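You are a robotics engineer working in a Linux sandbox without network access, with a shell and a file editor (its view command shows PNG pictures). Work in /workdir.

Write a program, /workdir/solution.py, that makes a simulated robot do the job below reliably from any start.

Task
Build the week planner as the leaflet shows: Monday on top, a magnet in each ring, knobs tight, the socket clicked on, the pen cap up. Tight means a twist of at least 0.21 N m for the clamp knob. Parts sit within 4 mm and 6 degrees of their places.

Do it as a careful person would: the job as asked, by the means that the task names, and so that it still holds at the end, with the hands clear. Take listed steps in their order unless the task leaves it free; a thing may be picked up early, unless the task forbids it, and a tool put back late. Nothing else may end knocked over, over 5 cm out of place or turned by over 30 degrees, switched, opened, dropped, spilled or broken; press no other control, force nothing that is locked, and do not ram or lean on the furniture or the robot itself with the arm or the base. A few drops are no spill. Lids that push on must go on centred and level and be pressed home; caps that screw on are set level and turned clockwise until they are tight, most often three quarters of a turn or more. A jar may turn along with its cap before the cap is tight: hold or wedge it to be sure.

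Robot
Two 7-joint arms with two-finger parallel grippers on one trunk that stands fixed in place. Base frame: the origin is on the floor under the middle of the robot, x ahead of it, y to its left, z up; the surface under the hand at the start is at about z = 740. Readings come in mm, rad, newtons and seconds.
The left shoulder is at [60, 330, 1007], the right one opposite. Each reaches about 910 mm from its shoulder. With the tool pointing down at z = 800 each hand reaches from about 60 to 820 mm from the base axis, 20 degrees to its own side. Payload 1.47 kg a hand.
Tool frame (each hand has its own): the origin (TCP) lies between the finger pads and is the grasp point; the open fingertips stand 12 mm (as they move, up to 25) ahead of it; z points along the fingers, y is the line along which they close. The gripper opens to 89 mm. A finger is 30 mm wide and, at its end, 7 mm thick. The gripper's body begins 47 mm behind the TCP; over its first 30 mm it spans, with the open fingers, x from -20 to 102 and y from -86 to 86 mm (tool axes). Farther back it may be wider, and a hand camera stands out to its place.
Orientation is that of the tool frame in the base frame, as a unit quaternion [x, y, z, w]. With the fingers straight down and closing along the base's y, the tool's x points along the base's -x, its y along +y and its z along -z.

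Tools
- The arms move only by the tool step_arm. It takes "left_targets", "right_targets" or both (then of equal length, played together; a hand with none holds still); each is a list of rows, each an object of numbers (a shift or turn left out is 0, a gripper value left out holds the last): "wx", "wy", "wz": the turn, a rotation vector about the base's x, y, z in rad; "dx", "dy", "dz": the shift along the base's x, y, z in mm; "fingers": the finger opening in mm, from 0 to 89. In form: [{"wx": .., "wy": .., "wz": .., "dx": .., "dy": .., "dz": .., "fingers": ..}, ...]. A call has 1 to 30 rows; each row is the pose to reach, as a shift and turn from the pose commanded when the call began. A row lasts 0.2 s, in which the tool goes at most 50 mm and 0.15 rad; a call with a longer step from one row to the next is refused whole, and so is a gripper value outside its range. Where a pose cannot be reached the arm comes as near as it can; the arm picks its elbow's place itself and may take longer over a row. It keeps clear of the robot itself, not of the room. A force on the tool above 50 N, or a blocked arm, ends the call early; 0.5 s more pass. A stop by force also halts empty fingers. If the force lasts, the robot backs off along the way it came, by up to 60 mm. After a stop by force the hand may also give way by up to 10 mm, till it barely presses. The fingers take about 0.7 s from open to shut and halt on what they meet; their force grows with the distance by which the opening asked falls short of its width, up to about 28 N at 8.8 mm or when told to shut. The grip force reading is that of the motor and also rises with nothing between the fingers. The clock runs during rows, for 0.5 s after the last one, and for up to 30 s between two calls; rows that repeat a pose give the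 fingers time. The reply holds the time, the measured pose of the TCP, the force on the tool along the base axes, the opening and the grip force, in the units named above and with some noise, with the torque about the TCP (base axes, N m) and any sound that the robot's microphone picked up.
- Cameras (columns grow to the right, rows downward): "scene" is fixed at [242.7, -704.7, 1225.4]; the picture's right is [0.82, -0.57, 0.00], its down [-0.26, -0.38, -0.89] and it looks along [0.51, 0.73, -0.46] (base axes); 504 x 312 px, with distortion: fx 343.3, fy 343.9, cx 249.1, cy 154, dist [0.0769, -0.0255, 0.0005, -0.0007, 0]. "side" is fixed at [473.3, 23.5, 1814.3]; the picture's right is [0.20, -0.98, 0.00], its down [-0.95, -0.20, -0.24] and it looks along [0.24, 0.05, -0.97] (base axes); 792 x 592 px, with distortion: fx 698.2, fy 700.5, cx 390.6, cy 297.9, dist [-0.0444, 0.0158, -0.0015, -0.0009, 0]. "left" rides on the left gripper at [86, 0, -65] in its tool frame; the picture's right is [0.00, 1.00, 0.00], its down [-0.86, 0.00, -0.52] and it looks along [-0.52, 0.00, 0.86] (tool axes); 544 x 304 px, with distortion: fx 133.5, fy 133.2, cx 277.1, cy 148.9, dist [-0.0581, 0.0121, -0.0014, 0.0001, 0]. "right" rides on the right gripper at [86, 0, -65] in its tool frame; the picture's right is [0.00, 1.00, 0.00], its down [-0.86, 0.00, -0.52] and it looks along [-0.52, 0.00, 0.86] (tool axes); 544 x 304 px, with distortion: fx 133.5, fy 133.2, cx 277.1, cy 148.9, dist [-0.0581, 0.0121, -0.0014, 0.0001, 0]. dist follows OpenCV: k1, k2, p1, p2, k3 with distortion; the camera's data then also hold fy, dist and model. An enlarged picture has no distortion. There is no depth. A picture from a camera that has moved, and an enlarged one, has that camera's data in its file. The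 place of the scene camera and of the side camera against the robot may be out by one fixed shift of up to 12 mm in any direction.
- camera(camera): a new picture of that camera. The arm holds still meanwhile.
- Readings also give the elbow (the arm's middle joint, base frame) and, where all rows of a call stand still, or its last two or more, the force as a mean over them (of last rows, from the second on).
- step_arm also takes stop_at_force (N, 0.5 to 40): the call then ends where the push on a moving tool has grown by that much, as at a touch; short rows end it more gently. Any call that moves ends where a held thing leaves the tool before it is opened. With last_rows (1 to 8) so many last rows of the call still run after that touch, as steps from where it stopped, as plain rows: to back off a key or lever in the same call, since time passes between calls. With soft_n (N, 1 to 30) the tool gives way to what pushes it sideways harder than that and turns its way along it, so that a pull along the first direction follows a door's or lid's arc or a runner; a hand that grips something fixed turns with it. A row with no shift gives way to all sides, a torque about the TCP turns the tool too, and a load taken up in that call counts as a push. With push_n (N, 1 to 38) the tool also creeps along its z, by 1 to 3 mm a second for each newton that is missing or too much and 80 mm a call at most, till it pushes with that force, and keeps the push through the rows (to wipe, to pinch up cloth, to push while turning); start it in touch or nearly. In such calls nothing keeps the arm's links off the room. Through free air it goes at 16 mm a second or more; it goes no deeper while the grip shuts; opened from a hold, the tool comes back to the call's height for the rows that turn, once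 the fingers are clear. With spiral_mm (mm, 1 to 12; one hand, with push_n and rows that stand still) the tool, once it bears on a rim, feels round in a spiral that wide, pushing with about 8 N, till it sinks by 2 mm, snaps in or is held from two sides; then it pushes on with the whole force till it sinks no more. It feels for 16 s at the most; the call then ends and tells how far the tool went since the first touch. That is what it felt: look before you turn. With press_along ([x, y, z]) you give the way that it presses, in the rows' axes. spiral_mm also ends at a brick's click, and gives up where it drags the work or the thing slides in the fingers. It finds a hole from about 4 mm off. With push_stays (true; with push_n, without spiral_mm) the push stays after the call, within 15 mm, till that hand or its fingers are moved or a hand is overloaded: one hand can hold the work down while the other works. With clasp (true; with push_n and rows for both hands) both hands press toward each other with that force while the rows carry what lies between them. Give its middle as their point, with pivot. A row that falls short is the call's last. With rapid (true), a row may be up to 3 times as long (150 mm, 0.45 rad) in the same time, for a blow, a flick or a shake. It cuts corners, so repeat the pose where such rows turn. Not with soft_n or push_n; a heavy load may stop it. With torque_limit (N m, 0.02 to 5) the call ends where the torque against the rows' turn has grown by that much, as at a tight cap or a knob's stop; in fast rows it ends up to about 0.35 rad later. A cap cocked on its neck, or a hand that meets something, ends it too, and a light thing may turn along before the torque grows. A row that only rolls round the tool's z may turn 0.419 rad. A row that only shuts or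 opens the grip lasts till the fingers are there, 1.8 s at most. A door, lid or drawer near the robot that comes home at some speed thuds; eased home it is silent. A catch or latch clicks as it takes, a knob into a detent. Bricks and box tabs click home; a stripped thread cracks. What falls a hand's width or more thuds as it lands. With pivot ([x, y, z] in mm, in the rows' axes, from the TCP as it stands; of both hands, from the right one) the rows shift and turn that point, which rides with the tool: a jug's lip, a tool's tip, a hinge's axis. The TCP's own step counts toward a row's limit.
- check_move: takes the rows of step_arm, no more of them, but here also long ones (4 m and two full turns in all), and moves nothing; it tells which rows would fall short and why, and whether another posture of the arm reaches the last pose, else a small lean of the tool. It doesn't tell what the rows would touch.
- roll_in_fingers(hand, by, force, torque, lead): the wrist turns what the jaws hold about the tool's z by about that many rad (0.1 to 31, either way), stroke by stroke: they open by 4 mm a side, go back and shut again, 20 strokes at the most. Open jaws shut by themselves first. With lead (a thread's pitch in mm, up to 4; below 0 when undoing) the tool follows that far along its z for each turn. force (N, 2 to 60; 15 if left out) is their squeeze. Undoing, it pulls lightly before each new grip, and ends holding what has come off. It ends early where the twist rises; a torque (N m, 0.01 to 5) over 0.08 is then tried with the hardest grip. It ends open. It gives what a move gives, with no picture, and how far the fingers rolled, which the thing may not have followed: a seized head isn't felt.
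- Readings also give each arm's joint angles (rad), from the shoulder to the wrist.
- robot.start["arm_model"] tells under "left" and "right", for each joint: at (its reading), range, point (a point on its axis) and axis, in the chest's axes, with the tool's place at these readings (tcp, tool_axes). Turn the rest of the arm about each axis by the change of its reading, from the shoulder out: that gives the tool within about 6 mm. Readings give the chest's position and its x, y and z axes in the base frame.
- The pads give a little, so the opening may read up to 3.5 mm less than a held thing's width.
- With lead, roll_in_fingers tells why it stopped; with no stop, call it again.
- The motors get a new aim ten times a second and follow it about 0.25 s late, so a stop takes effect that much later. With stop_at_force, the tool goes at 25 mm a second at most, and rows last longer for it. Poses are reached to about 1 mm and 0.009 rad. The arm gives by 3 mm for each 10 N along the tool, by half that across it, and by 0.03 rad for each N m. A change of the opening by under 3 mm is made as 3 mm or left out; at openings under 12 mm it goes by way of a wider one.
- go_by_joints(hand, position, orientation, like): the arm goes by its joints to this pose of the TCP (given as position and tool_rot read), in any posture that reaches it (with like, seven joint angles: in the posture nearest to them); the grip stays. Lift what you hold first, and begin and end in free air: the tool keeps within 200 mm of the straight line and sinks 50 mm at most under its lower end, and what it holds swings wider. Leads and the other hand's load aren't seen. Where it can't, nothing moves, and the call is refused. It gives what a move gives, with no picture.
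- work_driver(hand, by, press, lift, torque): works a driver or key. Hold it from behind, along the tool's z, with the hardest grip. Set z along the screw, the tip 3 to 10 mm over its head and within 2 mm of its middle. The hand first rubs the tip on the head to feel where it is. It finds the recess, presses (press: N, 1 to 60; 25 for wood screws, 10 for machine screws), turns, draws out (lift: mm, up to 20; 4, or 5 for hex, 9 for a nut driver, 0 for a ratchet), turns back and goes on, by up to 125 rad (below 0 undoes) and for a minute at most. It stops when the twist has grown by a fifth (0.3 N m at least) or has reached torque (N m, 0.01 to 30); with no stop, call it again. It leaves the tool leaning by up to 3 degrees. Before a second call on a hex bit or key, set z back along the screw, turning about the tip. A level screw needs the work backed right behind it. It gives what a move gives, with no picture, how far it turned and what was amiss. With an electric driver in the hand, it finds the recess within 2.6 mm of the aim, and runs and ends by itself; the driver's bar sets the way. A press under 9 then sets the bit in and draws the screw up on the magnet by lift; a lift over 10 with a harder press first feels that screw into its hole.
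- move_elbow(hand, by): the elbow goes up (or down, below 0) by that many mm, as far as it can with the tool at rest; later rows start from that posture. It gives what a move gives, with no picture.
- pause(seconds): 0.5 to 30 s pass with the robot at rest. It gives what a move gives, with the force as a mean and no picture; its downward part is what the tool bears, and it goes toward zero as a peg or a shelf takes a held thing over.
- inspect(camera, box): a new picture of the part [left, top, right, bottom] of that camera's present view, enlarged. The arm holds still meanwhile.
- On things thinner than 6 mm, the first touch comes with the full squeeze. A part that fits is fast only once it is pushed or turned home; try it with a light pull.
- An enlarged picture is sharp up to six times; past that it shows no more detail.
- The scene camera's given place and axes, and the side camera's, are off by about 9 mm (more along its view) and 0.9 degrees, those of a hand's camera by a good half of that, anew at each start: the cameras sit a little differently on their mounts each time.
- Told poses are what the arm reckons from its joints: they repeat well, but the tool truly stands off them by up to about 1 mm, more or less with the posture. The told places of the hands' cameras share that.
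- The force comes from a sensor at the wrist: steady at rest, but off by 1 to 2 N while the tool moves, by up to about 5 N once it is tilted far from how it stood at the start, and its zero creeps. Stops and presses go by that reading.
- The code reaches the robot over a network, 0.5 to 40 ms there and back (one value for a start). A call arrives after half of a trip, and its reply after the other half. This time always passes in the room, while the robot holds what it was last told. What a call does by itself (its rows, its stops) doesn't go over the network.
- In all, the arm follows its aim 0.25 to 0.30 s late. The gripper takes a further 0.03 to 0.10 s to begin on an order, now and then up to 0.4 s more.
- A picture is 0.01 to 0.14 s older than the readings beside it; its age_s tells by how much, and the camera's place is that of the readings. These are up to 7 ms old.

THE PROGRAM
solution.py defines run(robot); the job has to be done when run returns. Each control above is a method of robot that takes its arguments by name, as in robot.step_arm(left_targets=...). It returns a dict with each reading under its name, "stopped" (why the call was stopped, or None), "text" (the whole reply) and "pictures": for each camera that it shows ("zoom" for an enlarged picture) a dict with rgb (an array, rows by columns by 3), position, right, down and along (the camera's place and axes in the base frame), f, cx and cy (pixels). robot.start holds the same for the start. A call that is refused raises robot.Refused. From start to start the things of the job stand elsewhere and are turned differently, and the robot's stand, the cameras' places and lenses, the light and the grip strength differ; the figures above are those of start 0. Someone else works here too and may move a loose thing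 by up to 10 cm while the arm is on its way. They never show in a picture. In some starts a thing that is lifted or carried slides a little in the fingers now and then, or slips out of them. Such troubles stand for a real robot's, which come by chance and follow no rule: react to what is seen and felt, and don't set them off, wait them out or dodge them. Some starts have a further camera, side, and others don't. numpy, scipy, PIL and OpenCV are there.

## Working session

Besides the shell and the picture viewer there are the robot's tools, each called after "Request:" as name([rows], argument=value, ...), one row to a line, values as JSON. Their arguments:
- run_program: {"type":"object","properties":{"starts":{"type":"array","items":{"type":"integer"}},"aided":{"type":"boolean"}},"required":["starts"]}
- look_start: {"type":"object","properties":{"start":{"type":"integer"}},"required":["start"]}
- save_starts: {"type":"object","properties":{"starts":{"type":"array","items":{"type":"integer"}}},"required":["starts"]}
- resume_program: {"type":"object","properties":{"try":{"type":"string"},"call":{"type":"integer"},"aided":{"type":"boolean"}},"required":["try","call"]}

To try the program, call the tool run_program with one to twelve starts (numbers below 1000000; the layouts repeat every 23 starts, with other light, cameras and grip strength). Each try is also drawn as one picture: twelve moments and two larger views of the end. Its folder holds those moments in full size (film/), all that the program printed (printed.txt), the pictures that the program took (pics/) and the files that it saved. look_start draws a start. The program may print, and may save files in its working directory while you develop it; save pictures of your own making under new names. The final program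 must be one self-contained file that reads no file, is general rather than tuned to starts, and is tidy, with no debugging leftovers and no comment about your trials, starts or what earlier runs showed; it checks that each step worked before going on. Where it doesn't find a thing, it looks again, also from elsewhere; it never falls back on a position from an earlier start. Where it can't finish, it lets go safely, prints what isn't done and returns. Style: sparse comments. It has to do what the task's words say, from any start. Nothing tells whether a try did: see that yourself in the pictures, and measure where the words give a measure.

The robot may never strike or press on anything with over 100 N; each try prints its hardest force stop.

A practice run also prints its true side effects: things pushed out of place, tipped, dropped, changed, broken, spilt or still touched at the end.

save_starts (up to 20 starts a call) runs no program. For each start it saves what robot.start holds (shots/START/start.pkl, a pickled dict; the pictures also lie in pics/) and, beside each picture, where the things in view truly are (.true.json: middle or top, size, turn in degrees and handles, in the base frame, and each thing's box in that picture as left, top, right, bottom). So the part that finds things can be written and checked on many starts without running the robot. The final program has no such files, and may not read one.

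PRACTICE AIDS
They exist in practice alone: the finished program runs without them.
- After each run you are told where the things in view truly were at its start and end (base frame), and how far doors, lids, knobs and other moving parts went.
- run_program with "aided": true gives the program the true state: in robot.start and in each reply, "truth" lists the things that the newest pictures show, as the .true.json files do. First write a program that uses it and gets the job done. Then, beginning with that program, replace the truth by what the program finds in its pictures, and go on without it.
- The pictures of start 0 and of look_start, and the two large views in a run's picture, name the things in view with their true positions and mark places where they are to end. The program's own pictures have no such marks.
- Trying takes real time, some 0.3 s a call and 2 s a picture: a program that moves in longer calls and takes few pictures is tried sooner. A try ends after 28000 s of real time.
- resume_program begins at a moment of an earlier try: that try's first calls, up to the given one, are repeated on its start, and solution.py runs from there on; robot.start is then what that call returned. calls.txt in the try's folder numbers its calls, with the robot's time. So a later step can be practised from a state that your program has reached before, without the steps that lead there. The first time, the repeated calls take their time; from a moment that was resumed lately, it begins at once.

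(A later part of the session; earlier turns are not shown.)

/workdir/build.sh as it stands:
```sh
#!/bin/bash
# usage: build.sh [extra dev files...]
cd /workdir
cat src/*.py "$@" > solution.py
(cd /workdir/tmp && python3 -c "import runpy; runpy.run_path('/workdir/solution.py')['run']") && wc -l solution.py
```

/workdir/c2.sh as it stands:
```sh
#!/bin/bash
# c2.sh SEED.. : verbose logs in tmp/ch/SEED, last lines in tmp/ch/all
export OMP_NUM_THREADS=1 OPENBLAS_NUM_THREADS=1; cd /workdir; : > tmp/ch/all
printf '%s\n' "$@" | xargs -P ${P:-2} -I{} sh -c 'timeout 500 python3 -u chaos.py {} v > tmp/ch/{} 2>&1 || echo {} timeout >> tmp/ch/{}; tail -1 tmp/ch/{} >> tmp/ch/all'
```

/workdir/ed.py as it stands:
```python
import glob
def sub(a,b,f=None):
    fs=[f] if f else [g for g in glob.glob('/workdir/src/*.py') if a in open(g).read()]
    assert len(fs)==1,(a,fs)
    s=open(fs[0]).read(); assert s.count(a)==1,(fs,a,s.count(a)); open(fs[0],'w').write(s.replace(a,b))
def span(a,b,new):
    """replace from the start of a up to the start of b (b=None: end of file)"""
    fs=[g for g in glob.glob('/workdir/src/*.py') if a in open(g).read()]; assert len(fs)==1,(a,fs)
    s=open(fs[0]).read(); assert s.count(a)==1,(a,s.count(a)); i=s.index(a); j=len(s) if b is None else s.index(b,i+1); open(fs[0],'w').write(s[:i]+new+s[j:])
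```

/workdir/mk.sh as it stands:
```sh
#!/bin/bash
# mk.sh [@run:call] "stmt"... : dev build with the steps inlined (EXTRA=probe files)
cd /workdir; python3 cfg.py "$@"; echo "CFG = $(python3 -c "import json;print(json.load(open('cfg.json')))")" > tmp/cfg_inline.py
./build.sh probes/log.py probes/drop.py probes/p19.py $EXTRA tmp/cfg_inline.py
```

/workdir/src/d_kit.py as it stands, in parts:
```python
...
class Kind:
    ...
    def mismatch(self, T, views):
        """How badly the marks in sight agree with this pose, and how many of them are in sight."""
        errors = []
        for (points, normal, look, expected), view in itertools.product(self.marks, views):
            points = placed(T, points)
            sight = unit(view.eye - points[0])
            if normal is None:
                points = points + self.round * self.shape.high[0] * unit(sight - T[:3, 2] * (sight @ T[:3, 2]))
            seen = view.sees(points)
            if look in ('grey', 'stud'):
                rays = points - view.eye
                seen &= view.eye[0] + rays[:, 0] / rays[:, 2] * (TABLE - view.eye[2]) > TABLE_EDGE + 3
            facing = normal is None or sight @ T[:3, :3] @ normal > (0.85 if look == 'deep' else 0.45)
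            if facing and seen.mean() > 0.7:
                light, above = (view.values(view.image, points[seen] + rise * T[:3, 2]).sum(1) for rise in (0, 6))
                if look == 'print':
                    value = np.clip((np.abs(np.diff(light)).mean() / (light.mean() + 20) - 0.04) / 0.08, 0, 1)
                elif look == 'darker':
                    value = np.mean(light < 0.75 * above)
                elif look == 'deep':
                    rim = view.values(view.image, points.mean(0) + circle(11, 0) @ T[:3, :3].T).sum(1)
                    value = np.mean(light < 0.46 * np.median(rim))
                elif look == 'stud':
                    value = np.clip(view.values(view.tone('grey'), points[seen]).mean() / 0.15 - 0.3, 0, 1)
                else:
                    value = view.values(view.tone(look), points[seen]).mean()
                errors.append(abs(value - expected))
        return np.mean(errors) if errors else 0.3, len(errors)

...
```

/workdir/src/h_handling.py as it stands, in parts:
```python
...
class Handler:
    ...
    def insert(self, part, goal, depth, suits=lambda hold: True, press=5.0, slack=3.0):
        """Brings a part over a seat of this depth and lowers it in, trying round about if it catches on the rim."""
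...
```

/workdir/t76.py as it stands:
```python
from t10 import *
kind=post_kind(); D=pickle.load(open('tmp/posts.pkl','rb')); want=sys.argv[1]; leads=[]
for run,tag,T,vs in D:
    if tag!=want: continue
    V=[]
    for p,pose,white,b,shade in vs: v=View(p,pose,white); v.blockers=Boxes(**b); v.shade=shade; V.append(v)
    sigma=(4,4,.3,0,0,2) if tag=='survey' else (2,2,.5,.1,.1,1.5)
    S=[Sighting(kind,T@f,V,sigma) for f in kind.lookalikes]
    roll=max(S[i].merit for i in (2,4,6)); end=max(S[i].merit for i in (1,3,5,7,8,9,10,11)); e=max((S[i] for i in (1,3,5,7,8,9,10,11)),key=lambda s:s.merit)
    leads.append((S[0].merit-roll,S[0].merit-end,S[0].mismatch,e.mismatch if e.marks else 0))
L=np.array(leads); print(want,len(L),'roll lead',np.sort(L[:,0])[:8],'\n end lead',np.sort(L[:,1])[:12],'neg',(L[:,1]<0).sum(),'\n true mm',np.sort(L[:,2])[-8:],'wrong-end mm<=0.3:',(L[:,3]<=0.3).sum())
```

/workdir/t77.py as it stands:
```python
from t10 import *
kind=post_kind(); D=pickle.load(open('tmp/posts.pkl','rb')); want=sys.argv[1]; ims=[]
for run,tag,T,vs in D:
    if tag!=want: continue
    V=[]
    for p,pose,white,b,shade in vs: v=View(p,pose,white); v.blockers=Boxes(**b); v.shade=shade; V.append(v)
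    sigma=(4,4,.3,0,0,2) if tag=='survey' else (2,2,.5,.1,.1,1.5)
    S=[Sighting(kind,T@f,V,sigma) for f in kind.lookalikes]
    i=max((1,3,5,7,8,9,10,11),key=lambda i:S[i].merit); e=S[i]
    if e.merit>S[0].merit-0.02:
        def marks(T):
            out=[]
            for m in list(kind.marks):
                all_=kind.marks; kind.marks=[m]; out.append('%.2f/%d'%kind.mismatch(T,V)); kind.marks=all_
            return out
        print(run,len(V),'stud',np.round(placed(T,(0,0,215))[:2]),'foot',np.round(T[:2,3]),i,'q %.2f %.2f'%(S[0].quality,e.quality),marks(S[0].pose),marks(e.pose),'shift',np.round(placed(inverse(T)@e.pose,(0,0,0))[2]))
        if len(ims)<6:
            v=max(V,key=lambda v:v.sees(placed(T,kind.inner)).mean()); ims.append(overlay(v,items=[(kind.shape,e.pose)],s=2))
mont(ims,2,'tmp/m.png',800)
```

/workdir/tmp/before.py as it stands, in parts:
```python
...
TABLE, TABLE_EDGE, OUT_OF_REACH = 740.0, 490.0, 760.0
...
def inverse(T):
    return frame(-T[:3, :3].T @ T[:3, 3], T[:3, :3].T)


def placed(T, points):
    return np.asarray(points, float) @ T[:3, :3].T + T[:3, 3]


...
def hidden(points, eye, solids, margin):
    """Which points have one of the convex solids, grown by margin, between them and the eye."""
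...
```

```bash
cd /workdir && grep -n "^def hidden" -A14 src/*.py; sed -i 's/ims.append(overlay(v,items=\[(kind.shape,e.pose)\],s=2))/im=overlay(v,items=[(kind.shape,S[0].pose)],s=2); [cv2.circle(im,tuple((u*2).astype(int)),1,(255,0,255),-1) for u in v.project(placed(S[0].pose,kind.marks[3][0]))]; ims.append(im)/' t77.py; python3 t77.py look >/dev/null
```

```text
src/a_geometry.py:144:def hidden(points, eye, solids, margin):
src/a_geometry.py-145-    """Which points have one of the convex solids, grown by margin, between them and the eye."""
src/a_geometry.py-146-    result = np.zeros(len(points), bool)
src/a_geometry.py-147-    for normals, offsets in solids:
src/a_geometry.py-148-        room, rate = offsets + margin - points @ normals.T, (eye - points) @ normals.T
src/a_geometry.py-149-        t = room / np.where(np.abs(rate) < 1e-9, 1e-9, rate)
src/a_geometry.py-150-        enter, leave = np.where(rate <= -1e-9, t, 0).max(1), np.where(rate > -1e-9, t, 1).min(1)
src/a_geometry.py-151-        result |= np.maximum(enter, 0) < np.minimum(leave, 1)
src/a_geometry.py-152-    return result
src/a_geometry.py-153-
src/a_geometry.py-154-
src/a_geometry.py-155-class Boxes:
src/a_geometry.py-156-    """Oriented boxes: centres, axes as columns, half sizes."""
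src/a_geometry.py-157-
src/a_geometry.py-158-    def __init__(self, centres, axes, halves):
```

View /workdir/tmp/m.png

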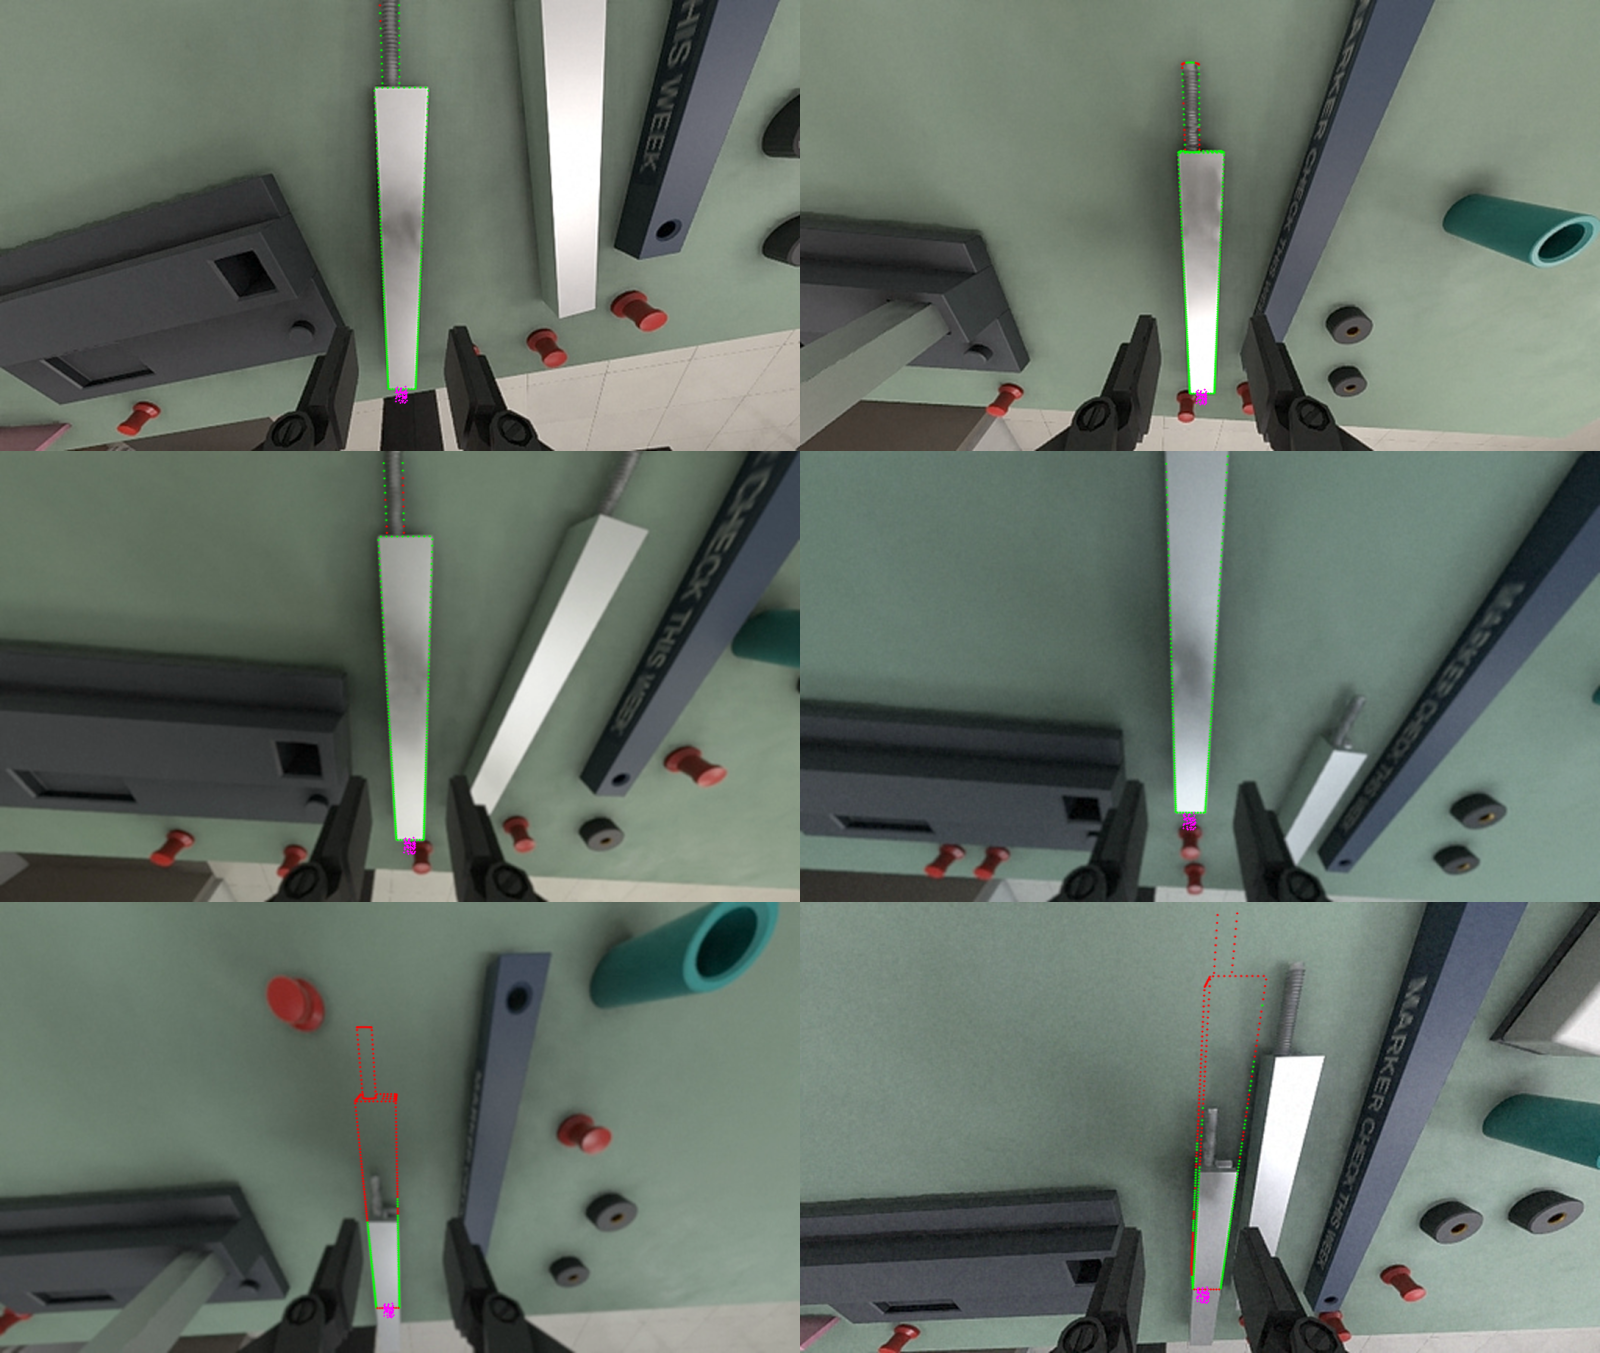

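```bash
cd /workdir && cat > tmp/e1.py <<'E'
from ed import *
sub("""> TABLE_EDGE + 3
            facing""","""> TABLE_EDGE + 3
            if look == 'stud':
                seen &= ~hidden(patch, placed(inverse(T), view.eye), self.shape.solids[:1], 2)
            facing""")
sub("""        for (points, normal, look, expected), view in itertools.product(self.marks, views):
            points = placed(T, points)
""","""        for (patch, normal, look, expected), view in itertools.product(self.marks, views):
            points = placed(T, patch)
""")
E
python3 -c "import sys; sys.path.insert(0,'.'); exec(open('tmp/e1.py').read())"; ./mk.sh "whole()"; export OMP_NUM_THREADS=1; python3 t76.py survey & python3 t76.py look; wait; python3 t77.py look | cut -c1-230; grep -n "def look_at" -A40 src/h_handling.py
```

```text
2774 solution.py
look 51 roll lead [-0.06 -0.01 -0.   -0.   -0.    0.    0.02  0.03] 
 end lead [-0.15 -0.06 -0.04 -0.01  0.01  0.01  0.05  0.07  0.12  0.12  0.13  0.14] neg 4 
 true mm [0.   0.   0.11 0.17 0.5  0.5  0.5  0.5 ] wrong-end mm<=0.3: 7
survey 52 roll lead [0.01 0.01 0.02 0.04 0.06 0.07 0.07 0.08] 
 end lead [0.05 0.07 0.09 0.11 0.12 0.13 0.13 0.14 0.14 0.15 0.15 0.15] neg 0 
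 true mm [0.03 0.03 0.03 0.03 0.03 0.03 0.03 0.05] wrong-end mm<=0.3: 1
075_start2005 1 stud [ 726. -157.] foot [ 518. -104.] 8 q 0.86 0.86 ['0.30/0', '0.30/0', '0.00/1', '0.30/0', '0.30/0'] ['0.30/0', '0.30/0', '0.00/1', '0.30/0', '0.30/0'] shift 187.0
076_start4011 1 stud [ 776. -128.] foot [ 562. -146.] 8 q 0.85 0.86 ['0.30/0', '0.30/0', '0.00/1', '1.00/1', '0.30/0'] ['1.00/1', '0.00/1', '0.00/1', '0.30/0', '0.00/1'] shift 187.0
076_start4018 1 stud [ 844. -107.] foot [ 630. -124.] 10 q 0.93 0.81 ['0.30/0', '0.30/0', '0.00/1', '1.00/1', '0.30/0'] ['0.81/1', '0.27/1', '0.00/1', '0.30/0', '0.07/1'] shift 187.0
079_start6003 1 stud [ 765. -216.] foot [ 550. -197.] 9 q 0.18 0.14 ['1.00/1', '0.00/1', '0.00/1', '0.30/0', '1.00/1'] ['0.00/1', '0.30/0', '1.00/1', '0.00/1', '0.30/0'] shift 187.0
079_start6005 1 stud [ 815. -187.] foot [ 601. -174.] 1 q 0.22 0.16 ['0.30/0', '0.30/0', '0.00/1', '1.00/1', '0.30/0'] ['0.00/1', '1.00/1', '0.30/0', '0.30/0', '0.00/1'] shift 221.0
079_start6006 1 stud [ 740. -173.] foot [ 525. -170.] 8 q 0.86 0.85 ['0.30/0', '0.30/0', '0.00/1', '0.30/0', '0.30/0'] ['0.30/0', '0.30/0', '0.00/1', '0.30/0', '0.30/0'] shift 187.0
170:    def look_at(self, arm, part):
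171-        """Measures a part where it lies or is held; fails if it is no longer there."""
172-        view, kind, held = self.view_of(arm, part, 18), part.kind, isinstance(part.carrier, Arm)
173-        sigma = (1.5, 1.5, 1.5, 0.5, 0.5, 0.5) if held else (4, 4, 1, 0.2, 0.2, 3)
174-        sighting = Sighting(kind, part.pose, [view], sigma).or_slid(sigma)
175-        if held and sighting.quality < 0.45:
176-            return
177-        if sighting.quality < 0.3:
178-            raise Trouble(f'the {part.name} is not where it was')
179-        doubtful = sighting.marks and sighting.mismatch > 0.3
180-        best = sighting.best_lookalike(np.array(sigma) / 2, 0.15) if doubtful else sighting
181-        sunk = 0 if held else (part.centre - placed(best.pose, part.shape.middle))[2]
182-        part.put(shifted(best.pose, sunk * Z), part.carrier)
183-        if best is not sighting:
184-            self.handled = None
185-            raise Trouble(f'the {part.name} lies another way round')
186-
187-    def look_in_hand(self, arm, part):
188-        """Follows how the part slides in the fingers by comparing looks; fails if it has slipped out."""
189-        part.check_held()
190-        tool, views, kind = arm.pose, [self.view_of(arm, part)], part.kind
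191-        grasp = tool[:3, :3], tool[:3, 3]
192-        if part.looks is None:
193-            sighting = Sighting(kind, part.pose, views, (1.5, 0.3, 0.7, 0.2, 0.4, 0.3), *grasp)
194-            across = tool[:3, 0] @ (placed(sighting.pose, part.shape.middle) - part.centre)
195-            part.put(shifted(part.pose, across * tool[:3, 0] * (not kind.slender)), arm)
196-            part.looks = inverse(tool) @ sighting.pose
197-            return
198-        former, wide = tool @ part.looks, (3, 0.2, 3, 0.2, 3, 0.2)
199-        same = Sighting(kind, former, views, (0.5, 0.2, 0.5, 0.2, 0.3, 0.2), *grasp)
200-        moved = Sighting(kind, former, views, wide, *grasp).or_slid(wide)
201-        if moved.fit.score > max(same.fit.score + 0.15, 0.3) and moved.quality > same.quality:
202-            part.regrip(moved.pose @ inverse(former) @ part.pose)
203-            part.looks = inverse(tool) @ moved.pose
204-
205-    def watch(self, arm, points, line, skip, avoid=(), dips=(12, 27, 45)):
206-        """Takes a free hand to where its camera sees the points, as nearly along the line as may be."""
207-        centre, distance = (points.min(0) + points.max(0)) / 2, 150 + 0.35 * np.linalg.norm(np.ptp(points, axis=0))
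208-        screens = Boxes.join([arm.other.body(), self.room.boxes(skip)])
209-        obstacles, hand, stands = Boxes.join([arm.obstacles(), *avoid]), gripper_boxes(89), []
210-        for yaw, dip, lean, far in itertools.product(range(-100, 101, 20), dips, (15, 35), (1, 1.3, 1.8)):
```

```bash
cd /workdir && sed -i 's/view.eye), self.shape.solids\[:1\], 2)/view.eye), self.shape.solids[:1], 6)/' src/d_kit.py; ./mk.sh "whole()"; export OMP_NUM_THREADS=1; python3 t76.py survey & python3 t76.py look; wait; python3 t77.py look | cut -c1-230
```

```text
2774 solution.py
look 51 roll lead [-0.   -0.   -0.   -0.   -0.    0.    0.02  0.03] 
 end lead [-0.08 -0.08 -0.07 -0.06 -0.06 -0.04  0.01  0.01  0.07  0.12  0.13  0.13] neg 6 
 true mm [0.  0.  0.  0.  0.  0.  0.  0.5] wrong-end mm<=0.3: 11
survey 52 roll lead [0.01 0.01 0.02 0.04 0.06 0.07 0.07 0.08] 
 end lead [0.05 0.07 0.09 0.11 0.12 0.13 0.13 0.14 0.14 0.15 0.15 0.15] neg 0 
 true mm [0.03 0.03 0.03 0.03 0.03 0.03 0.03 0.05] wrong-end mm<=0.3: 1
075_start2000 1 stud [ 797. -233.] foot [ 583. -210.] 10 q 0.88 0.92 ['0.00/1', '0.00/1', '0.00/1', '0.30/0', '0.30/0'] ['0.30/0', '0.30/0', '0.00/1', '0.30/0', '0.30/0'] shift 187.0
075_start2005 1 stud [ 726. -157.] foot [ 518. -104.] 8 q 0.86 0.86 ['0.30/0', '0.30/0', '0.00/1', '0.30/0', '0.30/0'] ['0.30/0', '0.30/0', '0.00/1', '0.30/0', '0.30/0'] shift 187.0
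076_start4005 1 stud [ 741. -174.] foot [ 526. -170.] 10 q 0.85 0.91 ['0.00/1', '0.00/1', '0.00/1', '0.30/0', '0.30/0'] ['0.30/0', '0.30/0', '0.00/1', '0.30/0', '0.30/0'] shift 187.0
076_start4011 1 stud [ 787. -220.] foot [ 574. -190.] 11 q 0.86 0.93 ['0.00/1', '0.00/1', '0.00/1', '0.30/0', '0.30/0'] ['0.30/0', '0.30/0', '0.00/1', '0.30/0', '0.30/0'] shift 187.0
076_start4013 1 stud [ 715. -219.] foot [ 503. -183.] 10 q 0.86 0.93 ['0.00/1', '0.00/1', '0.30/0', '0.30/0', '0.30/0'] ['0.30/0', '0.30/0', '0.00/1', '0.30/0', '0.30/0'] shift 187.0
079_start6002 1 stud [ 797. -233.] foot [ 583. -210.] 11 q 0.85 0.93 ['0.00/1', '0.00/1', '0.00/1', '0.30/0', '0.30/0'] ['0.30/0', '0.30/0', '0.00/1', '0.30/0', '0.30/0'] shift 187.0
079_start6003 1 stud [ 765. -216.] foot [ 550. -197.] 9 q 0.18 0.14 ['1.00/1', '0.00/1', '0.00/1', '0.30/0', '1.00/1'] ['0.00/1', '0.30/0', '1.00/1', '0.00/1', '0.30/0'] shift 187.0
079_start6006 1 stud [ 740. -173.] foot [ 525. -170.] 8 q 0.86 0.85 ['0.30/0', '0.30/0', '0.00/1', '0.30/0', '0.30/0'] ['0.30/0', '0.30/0', '0.00/1', '0.30/0', '0.30/0'] shift 187.0
```

```bash
cd /workdir && awk 'length>120' src/*.py; ./c2.sh 901 902; tail -12 tmp/ch/all | cut -c1-200; ./build.sh; cp -r src bak/src_18b; python3 -m pyflakes solution.py 2>/dev/null; grep -n "truth\|open(\|pickle" solution.py
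```

```text
902 OK 577 85s
901 OK nolow:23 nolow:14 678 107s
2497 solution.py
```

Request:
run_program(starts=[7000,7001,7002,7003,7004,7005,7006,7007,7008,7009], aided=false)

```text
start 7000: the program ran to its end; ended at 1934 s after 1394 calls; force stops 0; side effects: none; picture: runs/080_start7000/film.png
truly, at the start (base frame, mm): planner base middle [712.0, 63.0, 760.0], turned -103.0 degrees; grooved post middle [620.0, -153.0, 751.0], turned -86.0 degrees; grooved post middle [701.0, -216.0, 751.0], turned -86.0 degrees; head rail middle [674.0, -272.0, 750.0], turned 0.0 degrees; day strip middle [716.0, 355.0, 759.0], turned -90.0 degrees; pin magnet middle [596.0, 131.0, 751.0], turned -82.0 degrees; day strip middle [556.0, 355.0, 755.0], turned -92.0 degrees; pin magnet middle [543.0, 140.0, 751.0], turned -94.0 degrees; day strip middle [859.0, 355.0, 755.0], turned -90.0 degrees; pin magnet middle [555.0, 70.0, 751.0], turned -84.0 degrees; day strip middle [520.0, 284.0, 755.0], turned -90.0 degrees; pin magnet middle [535.0, 16.0, 751.0], turned -63.0 degrees; day strip middle [642.0, 356.0, 759.0], turned -74.0 degrees; pin magnet middle [538.0, -41.0, 751.0], turned -76.0 degrees; planner pen middle [825.0, 320.0, 751.0], turned -180.0 degrees; mini eraser middle [867.0, -357.0, 753.0], turned 23.0 degrees
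truly, at the end (base frame, mm): planner base middle [719.0, 28.0, 760.0], turned -93.0 degrees; grooved post middle [734.0, -88.0, 856.0], turned 87.0 degrees; grooved post middle [744.0, 142.0, 856.0], turned -93.0 degrees; head rail middle [739.0, 27.0, 944.0], turned 88.0 degrees; day strip middle [738.0, 26.0, 795.0], turned -93.0 degrees; pin magnet middle [726.0, 64.0, 827.0], turned 88.0 degrees; day strip middle [738.0, 27.0, 825.0], turned -92.0 degrees; pin magnet middle [721.0, -43.0, 856.0], turned -93.0 degrees; day strip middle [738.0, 27.0, 855.0], turned -92.0 degrees; pin magnet middle [722.0, -6.0, 796.0], turned 88.0 degrees; day strip middle [738.0, 27.0, 885.0], turned -92.0 degrees; pin magnet middle [724.0, 29.0, 885.0], turned -93.0 degrees; day strip middle [738.0, 26.0, 915.0], turned -92.0 degrees; pin magnet middle [722.0, -9.0, 916.0], turned -93.0 degrees; planner pen middle [678.0, -83.0, 835.0], turned -63.0 degrees; mini eraser middle [692.0, 89.0, 761.0], turned 87.0 degrees
The week planner is built.

start 7001: the program ran to its end; ended at 1938 s after 1359 calls; force stops 0; side effects: none; picture: runs/080_start7001/film.png
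truly, at the start (base frame, mm): planner base middle [791.0, 38.0, 760.0], turned -88.0 degrees; grooved post middle [670.0, -137.0, 751.0], turned -85.0 degrees; grooved post middle [682.0, -205.0, 751.0], turned -98.0 degrees; head rail middle [751.0, -281.0, 750.0], turned 1.0 degrees; day strip middle [716.0, 355.0, 759.0], turned -90.0 degrees; pin magnet middle [682.0, 169.0, 751.0], turned -111.0 degrees; day strip middle [544.0, 331.0, 755.0], turned -88.0 degrees; pin magnet middle [674.0, 1.0, 751.0], turned -64.0 degrees; day strip middle [773.0, 369.0, 755.0], turned -91.0 degrees; pin magnet middle [519.0, 61.0, 751.0], turned -61.0 degrees; day strip middle [623.0, 358.0, 759.0], turned -92.0 degrees; pin magnet middle [554.0, 13.0, 751.0], turned -117.0 degrees; day strip middle [680.0, 355.0, 759.0], turned -90.0 degrees; pin magnet middle [663.0, 63.0, 751.0], turned -57.0 degrees; planner pen middle [825.0, 320.0, 751.0], turned -180.0 degrees; mini eraser middle [829.0, -356.0, 753.0], turned 10.0 degrees
truly, at the end (base frame, mm): planner base middle [724.0, 42.0, 760.0], turned -90.0 degrees; grooved post middle [744.0, -73.0, 856.0], turned 90.0 degrees; grooved post middle [744.0, 157.0, 856.0], turned -91.0 degrees; head rail middle [744.0, 41.0, 944.0], turned 90.0 degrees; day strip middle [744.0, 43.0, 795.0], turned -90.0 degrees; pin magnet middle [729.0, 8.0, 797.0], turned -90.0 degrees; day strip middle [744.0, 43.0, 825.0], turned -90.0 degrees; pin magnet middle [729.0, 43.0, 885.0], turned -90.0 degrees; day strip middle [744.0, 43.0, 855.0], turned -90.0 degrees; pin magnet middle [729.0, 7.0, 914.0], turned -90.0 degrees; day strip middle [744.0, 43.0, 885.0], turned -90.0 degrees; pin magnet middle [730.0, -28.0, 856.0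], turned -89.0 degrees; day strip middle [744.0, 43.0, 915.0], turned -90.0 degrees; pin magnet middle [730.0, 80.0, 828.0], turned -90.0 degrees; planner pen middle [689.0, -71.0, 835.0], turned -61.0 degrees; mini eraser middle [693.0, 101.0, 761.0], turned 90.0 degrees
The week planner is built.

start 7002: the program ran to its end; ended at 2571 s after 1864 calls; force stops 0; side effects: none; picture: runs/080_start7002/film.png
truly, at the start (base frame, mm): planner base middle [765.0, 61.0, 760.0], turned -98.0 degrees; grooved post middle [729.0, -162.0, 751.0], turned -84.0 degrees; grooved post middle [690.0, -214.0, 751.0], turned -91.0 degrees; head rail middle [713.0, -274.0, 750.0], turned -5.0 degrees; day strip middle [716.0, 355.0, 759.0], turned -90.0 degrees; pin magnet middle [602.0, 134.0, 751.0], turned -94.0 degrees; day strip middle [566.0, 308.0, 755.0], turned -79.0 degrees; pin magnet middle [651.0, 59.0, 751.0], turned -57.0 degrees; day strip middle [778.0, 349.0, 755.0], turned -97.0 degrees; pin magnet middle [521.0, 86.0, 751.0], turned -81.0 degrees; day strip middle [644.0, 355.0, 759.0], turned -90.0 degrees; pin magnet middle [607.0, -47.0, 751.0], turned -75.0 degrees; day strip middle [680.0, 355.0, 759.0], turned -90.0 degrees; pin magnet middle [535.0, -12.0, 751.0], turned -63.0 degrees; planner pen middle [825.0, 320.0, 751.0], turned -180.0 degrees; mini eraser middle [770.0, -376.0, 753.0], turned 9.0 degrees
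truly, at the end (base frame, mm): planner base middle [720.0, 10.0, 760.0], turned -95.0 degrees; grooved post middle [729.0, -106.0, 857.0], turned 85.0 degrees; grooved post middle [750.0, 123.0, 856.0], turned -95.0 degrees; head rail middle [739.0, 8.0, 944.0], turned 85.0 degrees; day strip middle [739.0, 9.0, 795.0], turned -95.0 degrees; pin magnet middle [722.0, -24.0, 795.0], turned -95.0 degrees; day strip middle [739.0, 8.0, 825.0], turned -95.0 degrees; pin magnet middle [728.0, 46.0, 828.0], turned -95.0 degrees; day strip middle [739.0, 8.0, 855.0], turned -95.0 degrees; pin magnet middle [725.0, 10.0, 884.0], turned 85.0 degrees; day strip middle [739.0, 8.0, 885.0], turned -95.0 degrees; pin magnet middle [719.0, -60.0, 856.0], turned -95.0 degrees; day strip middle [739.0, 8.0, 915.0], turned -95.0 degrees; pin magnet middle [722.0, -26.0, 915.0], turned -95.0 degrees; planner pen middle [674.0, -99.0, 836.0], turned -67.0 degrees; mini eraser middle [694.0, 72.0, 761.0], turned 85.0 degrees
The week planner is built.

start 7003: the program ran to its end; ended at 1918 s after 1360 calls; force stops 0; side effects: none; picture: runs/080_start7003/film.png
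truly, at the start (base frame, mm): planner base middle [700.0, 74.0, 760.0], turned -112.0 degrees; grooved post middle [689.0, -129.0, 751.0], turned -95.0 degrees; grooved post middle [614.0, -200.0, 751.0], turned -100.0 degrees; head rail middle [709.0, -272.0, 750.0], turned 5.0 degrees; day strip middle [716.0, 355.0, 759.0], turned -90.0 degrees; pin magnet middle [534.0, 180.0, 751.0], turned -75.0 degrees; day strip middle [577.0, 353.0, 755.0], turned -94.0 degrees; pin magnet middle [552.0, 124.0, 751.0], turned -112.0 degrees; day strip middle [788.0, 362.0, 755.0], turned -86.0 degrees; pin magnet middle [517.0, 62.0, 751.0], turned -90.0 degrees; day strip middle [644.0, 355.0, 759.0], turned -90.0 degrees; pin magnet middle [544.0, 17.0, 751.0], turned -112.0 degrees; day strip middle [680.0, 355.0, 759.0], turned -90.0 degrees; pin magnet middle [514.0, -58.0, 751.0], turned -98.0 degrees; planner pen middle [825.0, 320.0, 751.0], turned -180.0 degrees; mini eraser middle [804.0, -356.0, 753.0], turned 35.0 degrees
truly, at the end (base frame, mm): planner base middle [723.0, 43.0, 760.0], turned -89.0 degrees; grooved post middle [746.0, -72.0, 856.0], turned 91.0 degrees; grooved post middle [740.0, 158.0, 856.0], turned -89.0 degrees; head rail middle [742.0, 43.0, 944.0], turned 91.0 degrees; day strip middle [742.0, 42.0, 795.0], turned -89.0 degrees; pin magnet middle [728.0, 46.0, 886.0], turned -89.0 degrees; day strip middle [743.0, 44.0, 825.0], turned -89.0 degrees; pin magnet middle [728.0, 81.0, 827.0], turned -87.0 degrees; day strip middle [743.0, 44.0, 855.0], turned -89.0 degrees; pin magnet middle [729.0, 8.0, 917.0], turned -89.0 degrees; day strip middle [743.0, 44.0, 885.0], turned -89.0 degrees; pin magnet middle [729.0, 7.0, 797.0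], turned 91.0 degrees; day strip middle [742.0, 44.0, 915.0], turned -89.0 degrees; pin magnet middle [730.0, -28.0, 857.0], turned -88.0 degrees; planner pen middle [691.0, -71.0, 835.0], turned -62.0 degrees; mini eraser middle [691.0, 102.0, 761.0], turned 91.0 degrees
The week planner is built.

start 7004: the program ran to its end; ended at 2458 s after 1861 calls; force stops 0; side effects: none; picture: runs/080_start7004/film.png
truly, at the start (base frame, mm): planner base middle [715.0, 46.0, 760.0], turned -82.0 degrees; grooved post middle [751.0, -145.0, 751.0], turned -98.0 degrees; grooved post middle [706.0, -211.0, 751.0], turned -87.0 degrees; head rail middle [787.0, -288.0, 750.0], turned -1.0 degrees; day strip middle [729.0, 356.0, 759.0], turned -90.0 degrees; pin magnet middle [596.0, 77.0, 751.0], turned -79.0 degrees; day strip middle [578.0, 347.0, 743.0], turned -90.0 degrees; pin magnet middle [561.0, 170.0, 751.0], turned -83.0 degrees; day strip middle [774.0, 380.0, 755.0], turned -89.0 degrees; pin magnet middle [600.0, 124.0, 751.0], turned -77.0 degrees; day strip middle [541.0, 359.0, 755.0], turned -96.0 degrees; pin magnet middle [605.0, -17.0, 751.0], turned -118.0 degrees; day strip middle [627.0, 376.0, 759.0], turned -92.0 degrees; pin magnet middle [598.0, -134.0, 751.0], turned -67.0 degrees; planner pen middle [825.0, 320.0, 751.0], turned -180.0 degrees; mini eraser middle [820.0, -369.0, 753.0], turned -25.0 degrees
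truly, at the end (base frame, mm): planner base middle [721.0, 44.0, 760.0], turned -92.0 degrees; grooved post middle [737.0, -71.0, 856.0], turned 88.0 degrees; grooved post middle [745.0, 158.0, 856.0], turned -93.0 degrees; head rail middle [740.0, 43.0, 944.0], turned 88.0 degrees; day strip middle [741.0, 44.0, 795.0], turned -92.0 degrees; pin magnet middle [726.0, 45.0, 884.0], turned 87.0 degrees; day strip middle [741.0, 44.0, 825.0], turned -92.0 degrees; pin magnet middle [728.0, 82.0, 826.0], turned -87.0 degrees; day strip middle [741.0, 44.0, 855.0], turned -92.0 degrees; pin magnet middle [725.0, 9.0, 797.0], turned 88.0 degrees; day strip middle [741.0, 44.0, 885.0], turned -92.0 degrees; pin magnet middle [724.0, -26.0, 856.0], turned 88.0 degrees; day strip middle [741.0, 45.0, 915.0], turned -92.0 degrees; pin magnet middle [725.0, 12.0, 915.0], turned 88.0 degrees; planner pen middle [681.0, -67.0, 835.0], turned -62.0 degrees; mini eraser middle [692.0, 105.0, 761.0], turned 88.0 degrees
The week planner is built.

start 7005: the program ran to its end; ended at 2171 s after 1783 calls; force stops 0; side effects: none; picture: runs/080_start7005/film.png
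truly, at the start (base frame, mm): planner base middle [715.0, 34.0, 760.0], turned -76.0 degrees; grooved post middle [727.0, -156.0, 751.0], turned -95.0 degrees; grooved post middle [692.0, -228.0, 751.0], turned -88.0 degrees; head rail middle [688.0, -289.0, 750.0], turned -2.0 degrees; day strip middle [716.0, 355.0, 759.0], turned -90.0 degrees; pin magnet middle [519.0, 143.0, 751.0], turned -88.0 degrees; day strip middle [544.0, 294.0, 755.0], turned -71.0 degrees; pin magnet middle [587.0, 122.0, 751.0], turned -93.0 degrees; day strip middle [752.0, 355.0, 759.0], turned -90.0 degrees; pin magnet middle [525.0, 41.0, 751.0], turned -88.0 degrees; day strip middle [640.0, 379.0, 759.0], turned -96.0 degrees; pin magnet middle [594.0, -75.0, 751.0], turned -88.0 degrees; day strip middle [680.0, 355.0, 759.0], turned -90.0 degrees; pin magnet middle [516.0, -2.0, 751.0], turned -117.0 degrees; planner pen middle [825.0, 320.0, 751.0], turned -180.0 degrees; mini eraser middle [823.0, -379.0, 753.0], turned 27.0 degrees
truly, at the end (base frame, mm): planner base middle [727.0, 28.0, 760.0], turned -95.0 degrees; grooved post middle [737.0, -88.0, 856.0], turned 85.0 degrees; grooved post middle [755.0, 141.0, 856.0], turned -94.0 degrees; head rail middle [746.0, 27.0, 944.0], turned 85.0 degrees; day strip middle [746.0, 26.0, 795.0], turned -94.0 degrees; pin magnet middle [735.0, 63.0, 826.0], turned -94.0 degrees; day strip middle [747.0, 28.0, 825.0], turned -94.0 degrees; pin magnet middle [732.0, 29.0, 885.0], turned -94.0 degrees; day strip middle [746.0, 26.0, 855.0], turned -95.0 degrees; pin magnet middle [729.0, -8.0, 915.0], turned 83.0 degrees; day strip middle [746.0, 26.0, 885.0], turned -95.0 degrees; pin magnet middle [729.0, -8.0, 796.0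], turned 86.0 degrees; day strip middle [746.0, 27.0, 915.0], turned -95.0 degrees; pin magnet middle [726.0, -43.0, 856.0], turned 86.0 degrees; planner pen middle [683.0, -80.0, 835.0], turned -67.0 degrees; mini eraser middle [701.0, 91.0, 761.0], turned 85.0 degrees
The week planner is built.

start 7006: the program ran to its end; ended at 2443 s after 1865 calls; force stops 0; side effects: none; picture: runs/080_start7006/film.png
truly, at the start (base frame, mm): planner base middle [748.0, 31.0, 760.0], turned -105.0 degrees; grooved post middle [719.0, -170.0, 751.0], turned -92.0 degrees; grooved post middle [753.0, -218.0, 751.0], turned -88.0 degrees; head rail middle [700.0, -272.0, 750.0], turned 2.0 degrees; day strip middle [729.0, 356.0, 759.0], turned -90.0 degrees; pin magnet middle [603.0, 171.0, 751.0], turned -81.0 degrees; day strip middle [573.0, 326.0, 755.0], turned -96.0 degrees; pin magnet middle [623.0, 55.0, 751.0], turned -108.0 degrees; day strip middle [781.0, 393.0, 755.0], turned -88.0 degrees; pin magnet middle [552.0, 89.0, 751.0], turned -116.0 degrees; day strip middle [637.0, 354.0, 759.0], turned -96.0 degrees; pin magnet middle [606.0, -69.0, 751.0], turned -62.0 degrees; day strip middle [680.0, 355.0, 759.0], turned -90.0 degrees; pin magnet middle [535.0, -62.0, 751.0], turned -102.0 degrees; planner pen middle [825.0, 320.0, 751.0], turned -180.0 degrees; mini eraser middle [779.0, -375.0, 753.0], turned -3.0 degrees
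truly, at the end (base frame, mm): planner base middle [722.0, 3.0, 760.0], turned -91.0 degrees; grooved post middle [740.0, -113.0, 856.0], turned 89.0 degrees; grooved post middle [743.0, 117.0, 856.0], turned -92.0 degrees; head rail middle [741.0, 2.0, 944.0], turned 89.0 degrees; day strip middle [741.0, 3.0, 795.0], turned -91.0 degrees; pin magnet middle [727.0, 38.0, 823.0], turned -91.0 degrees; day strip middle [741.0, 2.0, 825.0], turned -91.0 degrees; pin magnet middle [726.0, -33.0, 916.0], turned -91.0 degrees; day strip middle [741.0, 2.0, 855.0], turned -91.0 degrees; pin magnet middle [726.0, -69.0, 855.0], turned -92.0 degrees; day strip middle [741.0, 2.0, 885.0], turned -91.0 degrees; pin magnet middle [726.0, -32.0, 796.0], turned -91.0 degrees; day strip middle [741.0, 3.0, 915.0], turned -91.0 degrees; pin magnet middle [727.0, 2.0, 886.0], turned -91.0 degrees; planner pen middle [684.0, -109.0, 835.0], turned -61.0 degrees; mini eraser middle [692.0, 63.0, 761.0], turned 90.0 degrees
The week planner is built.

start 7007: the program ran to its end; ended at 2110 s after 1476 calls; force stops 0; side effects: none; picture: runs/080_start7007/film.png
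truly, at the start (base frame, mm): planner base middle [692.0, 75.0, 760.0], turned -79.0 degrees; grooved post middle [612.0, -155.0, 751.0], turned -80.0 degrees; grooved post middle [750.0, -226.0, 751.0], turned -89.0 degrees; head rail middle [660.0, -275.0, 750.0], turned 4.0 degrees; day strip middle [716.0, 355.0, 759.0], turned -90.0 degrees; pin magnet middle [567.0, 199.0, 751.0], turned -72.0 degrees; day strip middle [556.0, 358.0, 755.0], turned -70.0 degrees; pin magnet middle [514.0, 53.0, 751.0], turned -81.0 degrees; day strip middle [859.0, 265.0, 755.0], turned -89.0 degrees; pin magnet middle [558.0, 48.0, 751.0], turned -90.0 degrees; day strip middle [626.0, 372.0, 759.0], turned -87.0 degrees; pin magnet middle [536.0, 0.0, 751.0], turned -80.0 degrees; day strip middle [680.0, 355.0, 759.0], turned -90.0 degrees; pin magnet middle [510.0, -73.0, 751.0], turned -87.0 degrees; planner pen middle [825.0, 320.0, 751.0], turned -180.0 degrees; mini eraser middle [781.0, -349.0, 753.0], turned -2.0 degrees
truly, at the end (base frame, mm): planner base middle [721.0, 31.0, 760.0], turned -89.0 degrees; grooved post middle [743.0, -84.0, 856.0], turned 90.0 degrees; grooved post middle [740.0, 146.0, 856.0], turned -90.0 degrees; head rail middle [741.0, 30.0, 944.0], turned 91.0 degrees; day strip middle [741.0, 31.0, 795.0], turned -89.0 degrees; pin magnet middle [726.0, 69.0, 826.0], turned -89.0 degrees; day strip middle [741.0, 32.0, 825.0], turned -89.0 degrees; pin magnet middle [726.0, 32.0, 886.0], turned -90.0 degrees; day strip middle [741.0, 31.0, 855.0], turned -89.0 degrees; pin magnet middle [728.0, -38.0, 856.0], turned -88.0 degrees; day strip middle [741.0, 32.0, 885.0], turned -89.0 degrees; pin magnet middle [727.0, -4.0, 916.0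], turned -90.0 degrees; day strip middle [741.0, 32.0, 915.0], turned -89.0 degrees; pin magnet middle [727.0, -4.0, 797.0], turned -89.0 degrees; planner pen middle [687.0, -82.0, 835.0], turned -60.0 degrees; mini eraser middle [690.0, 91.0, 761.0], turned 91.0 degrees
The week planner is built.

start 7008: the program ran to its end; ended at 1974 s after 1406 calls; force stops 0; side effects: none; picture: runs/080_start7008/film.png
truly, at the start (base frame, mm): planner base middle [721.0, 75.0, 760.0], turned -76.0 degrees; grooved post middle [740.0, -115.0, 751.0], turned -85.0 degrees; grooved post middle [615.0, -215.0, 751.0], turned -93.0 degrees; head rail middle [696.0, -272.0, 750.0], turned -2.0 degrees; day strip middle [788.0, 375.0, 755.0], turned -93.0 degrees; pin magnet middle [537.0, 165.0, 751.0], turned -98.0 degrees; day strip middle [578.0, 382.0, 755.0], turned -101.0 degrees; pin magnet middle [531.0, 100.0, 751.0], turned -81.0 degrees; day strip middle [752.0, 355.0, 759.0], turned -90.0 degrees; pin magnet middle [532.0, 57.0, 751.0], turned -99.0 degrees; day strip middle [644.0, 355.0, 759.0], turned -90.0 degrees; pin magnet middle [554.0, -21.0, 751.0], turned -102.0 degrees; day strip middle [680.0, 355.0, 759.0], turned -90.0 degrees; pin magnet middle [581.0, -129.0, 751.0], turned -113.0 degrees; planner pen middle [825.0, 320.0, 751.0], turned -180.0 degrees; mini eraser middle [836.0, -363.0, 753.0], turned 19.0 degrees
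truly, at the end (base frame, mm): planner base middle [721.0, 42.0, 760.0], turned -92.0 degrees; grooved post middle [737.0, -74.0, 856.0], turned 88.0 degrees; grooved post middle [745.0, 156.0, 856.0], turned -92.0 degrees; head rail middle [740.0, 41.0, 944.0], turned 88.0 degrees; day strip middle [741.0, 40.0, 795.0], turned -92.0 degrees; pin magnet middle [728.0, 80.0, 825.0], turned -92.0 degrees; day strip middle [741.0, 42.0, 825.0], turned -92.0 degrees; pin magnet middle [724.0, -29.0, 856.0], turned -92.0 degrees; day strip middle [741.0, 42.0, 855.0], turned -92.0 degrees; pin magnet middle [726.0, 44.0, 884.0], turned 88.0 degrees; day strip middle [741.0, 42.0, 885.0], turned -92.0 degrees; pin magnet middle [725.0, 8.0, 797.0], turned -92.0 degrees; day strip middle [740.0, 42.0, 915.0], turned -92.0 degrees; pin magnet middle [725.0, 7.0, 916.0], turned -92.0 degrees; planner pen middle [682.0, -71.0, 836.0], turned -64.0 degrees; mini eraser middle [692.0, 102.0, 761.0], turned 88.0 degrees
The week planner is built.

start 7009: the program ran to its end; ended at 1914 s after 1324 calls; force stops 0; side effects: none; picture: runs/080_start7009/film.png
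truly, at the start (base frame, mm): planner base middle [749.0, 69.0, 760.0], turned -94.0 degrees; grooved post middle [712.0, -163.0, 751.0], turned -91.0 degrees; grooved post middle [662.0, -217.0, 751.0], turned -87.0 degrees; head rail middle [754.0, -284.0, 750.0], turned 0.0 degrees; day strip middle [716.0, 355.0, 759.0], turned -90.0 degrees; pin magnet middle [606.0, 119.0, 751.0], turned -66.0 degrees; day strip middle [540.0, 353.0, 755.0], turned -79.0 degrees; pin magnet middle [649.0, 157.0, 751.0], turned -74.0 degrees; day strip middle [771.0, 370.0, 755.0], turned -91.0 degrees; pin magnet middle [609.0, -27.0, 751.0], turned -95.0 degrees; day strip middle [623.0, 330.0, 759.0], turned -93.0 degrees; pin magnet middle [577.0, 31.0, 751.0], turned -61.0 degrees; day strip middle [658.0, 340.0, 759.0], turned -90.0 degrees; pin magnet middle [582.0, -76.0, 751.0], turned -63.0 degrees; planner pen middle [825.0, 320.0, 751.0], turned -180.0 degrees; mini eraser middle [812.0, -345.0, 753.0], turned -30.0 degrees
truly, at the end (base frame, mm): planner base middle [720.0, 6.0, 760.0], turned -89.0 degrees; grooved post middle [742.0, -109.0, 856.0], turned 91.0 degrees; grooved post middle [738.0, 121.0, 856.0], turned -90.0 degrees; head rail middle [740.0, 6.0, 944.0], turned 91.0 degrees; day strip middle [740.0, 7.0, 795.0], turned -89.0 degrees; pin magnet middle [726.0, -65.0, 856.0], turned 92.0 degrees; day strip middle [739.0, 5.0, 825.0], turned -89.0 degrees; pin magnet middle [726.0, -29.0, 796.0], turned 91.0 degrees; day strip middle [739.0, 6.0, 855.0], turned -89.0 degrees; pin magnet middle [725.0, 8.0, 885.0], turned 91.0 degrees; day strip middle [739.0, 7.0, 885.0], turned -89.0 degrees; pin magnet middle [725.0, -28.0, 916.0],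 turned -89.0 degrees; day strip middle [739.0, 7.0, 915.0], turned -89.0 degrees; pin magnet middle [724.0, 42.0, 826.0], turned -89.0 degrees; planner pen middle [686.0, -109.0, 835.0], turned -59.0 degrees; mini eraser middle [689.0, 65.0, 761.0], turned -89.0 degrees
The week planner is built.
```

```bash
cd /workdir; cp solution.py bak/solution_080.py; ls runs/080_start7000 runs/080_start7000/film; for s in runs/080_*; do echo $s $(wc -l < $s/printed.txt); done
```

```text
runs/080_start7000:
calls.txt
film
film.png
pics
printed.txt
solution.py

runs/080_start7000/film:
00_0s.png
01_60s.png
02_110s.png
03_172s.png
04_268s.png
05_416s.png
06_573s.png
07_750s.png
08_1014s.png
09_1273s.png
10_1569s.png
11_1934s.png
runs/080_start7000 1
runs/080_start7001 1
runs/080_start7002 1
runs/080_start7003 1
runs/080_start7004 1
runs/080_start7005 1
runs/080_start7006 1
runs/080_start7007 1
runs/080_start7008 1
runs/080_start7009 1
```

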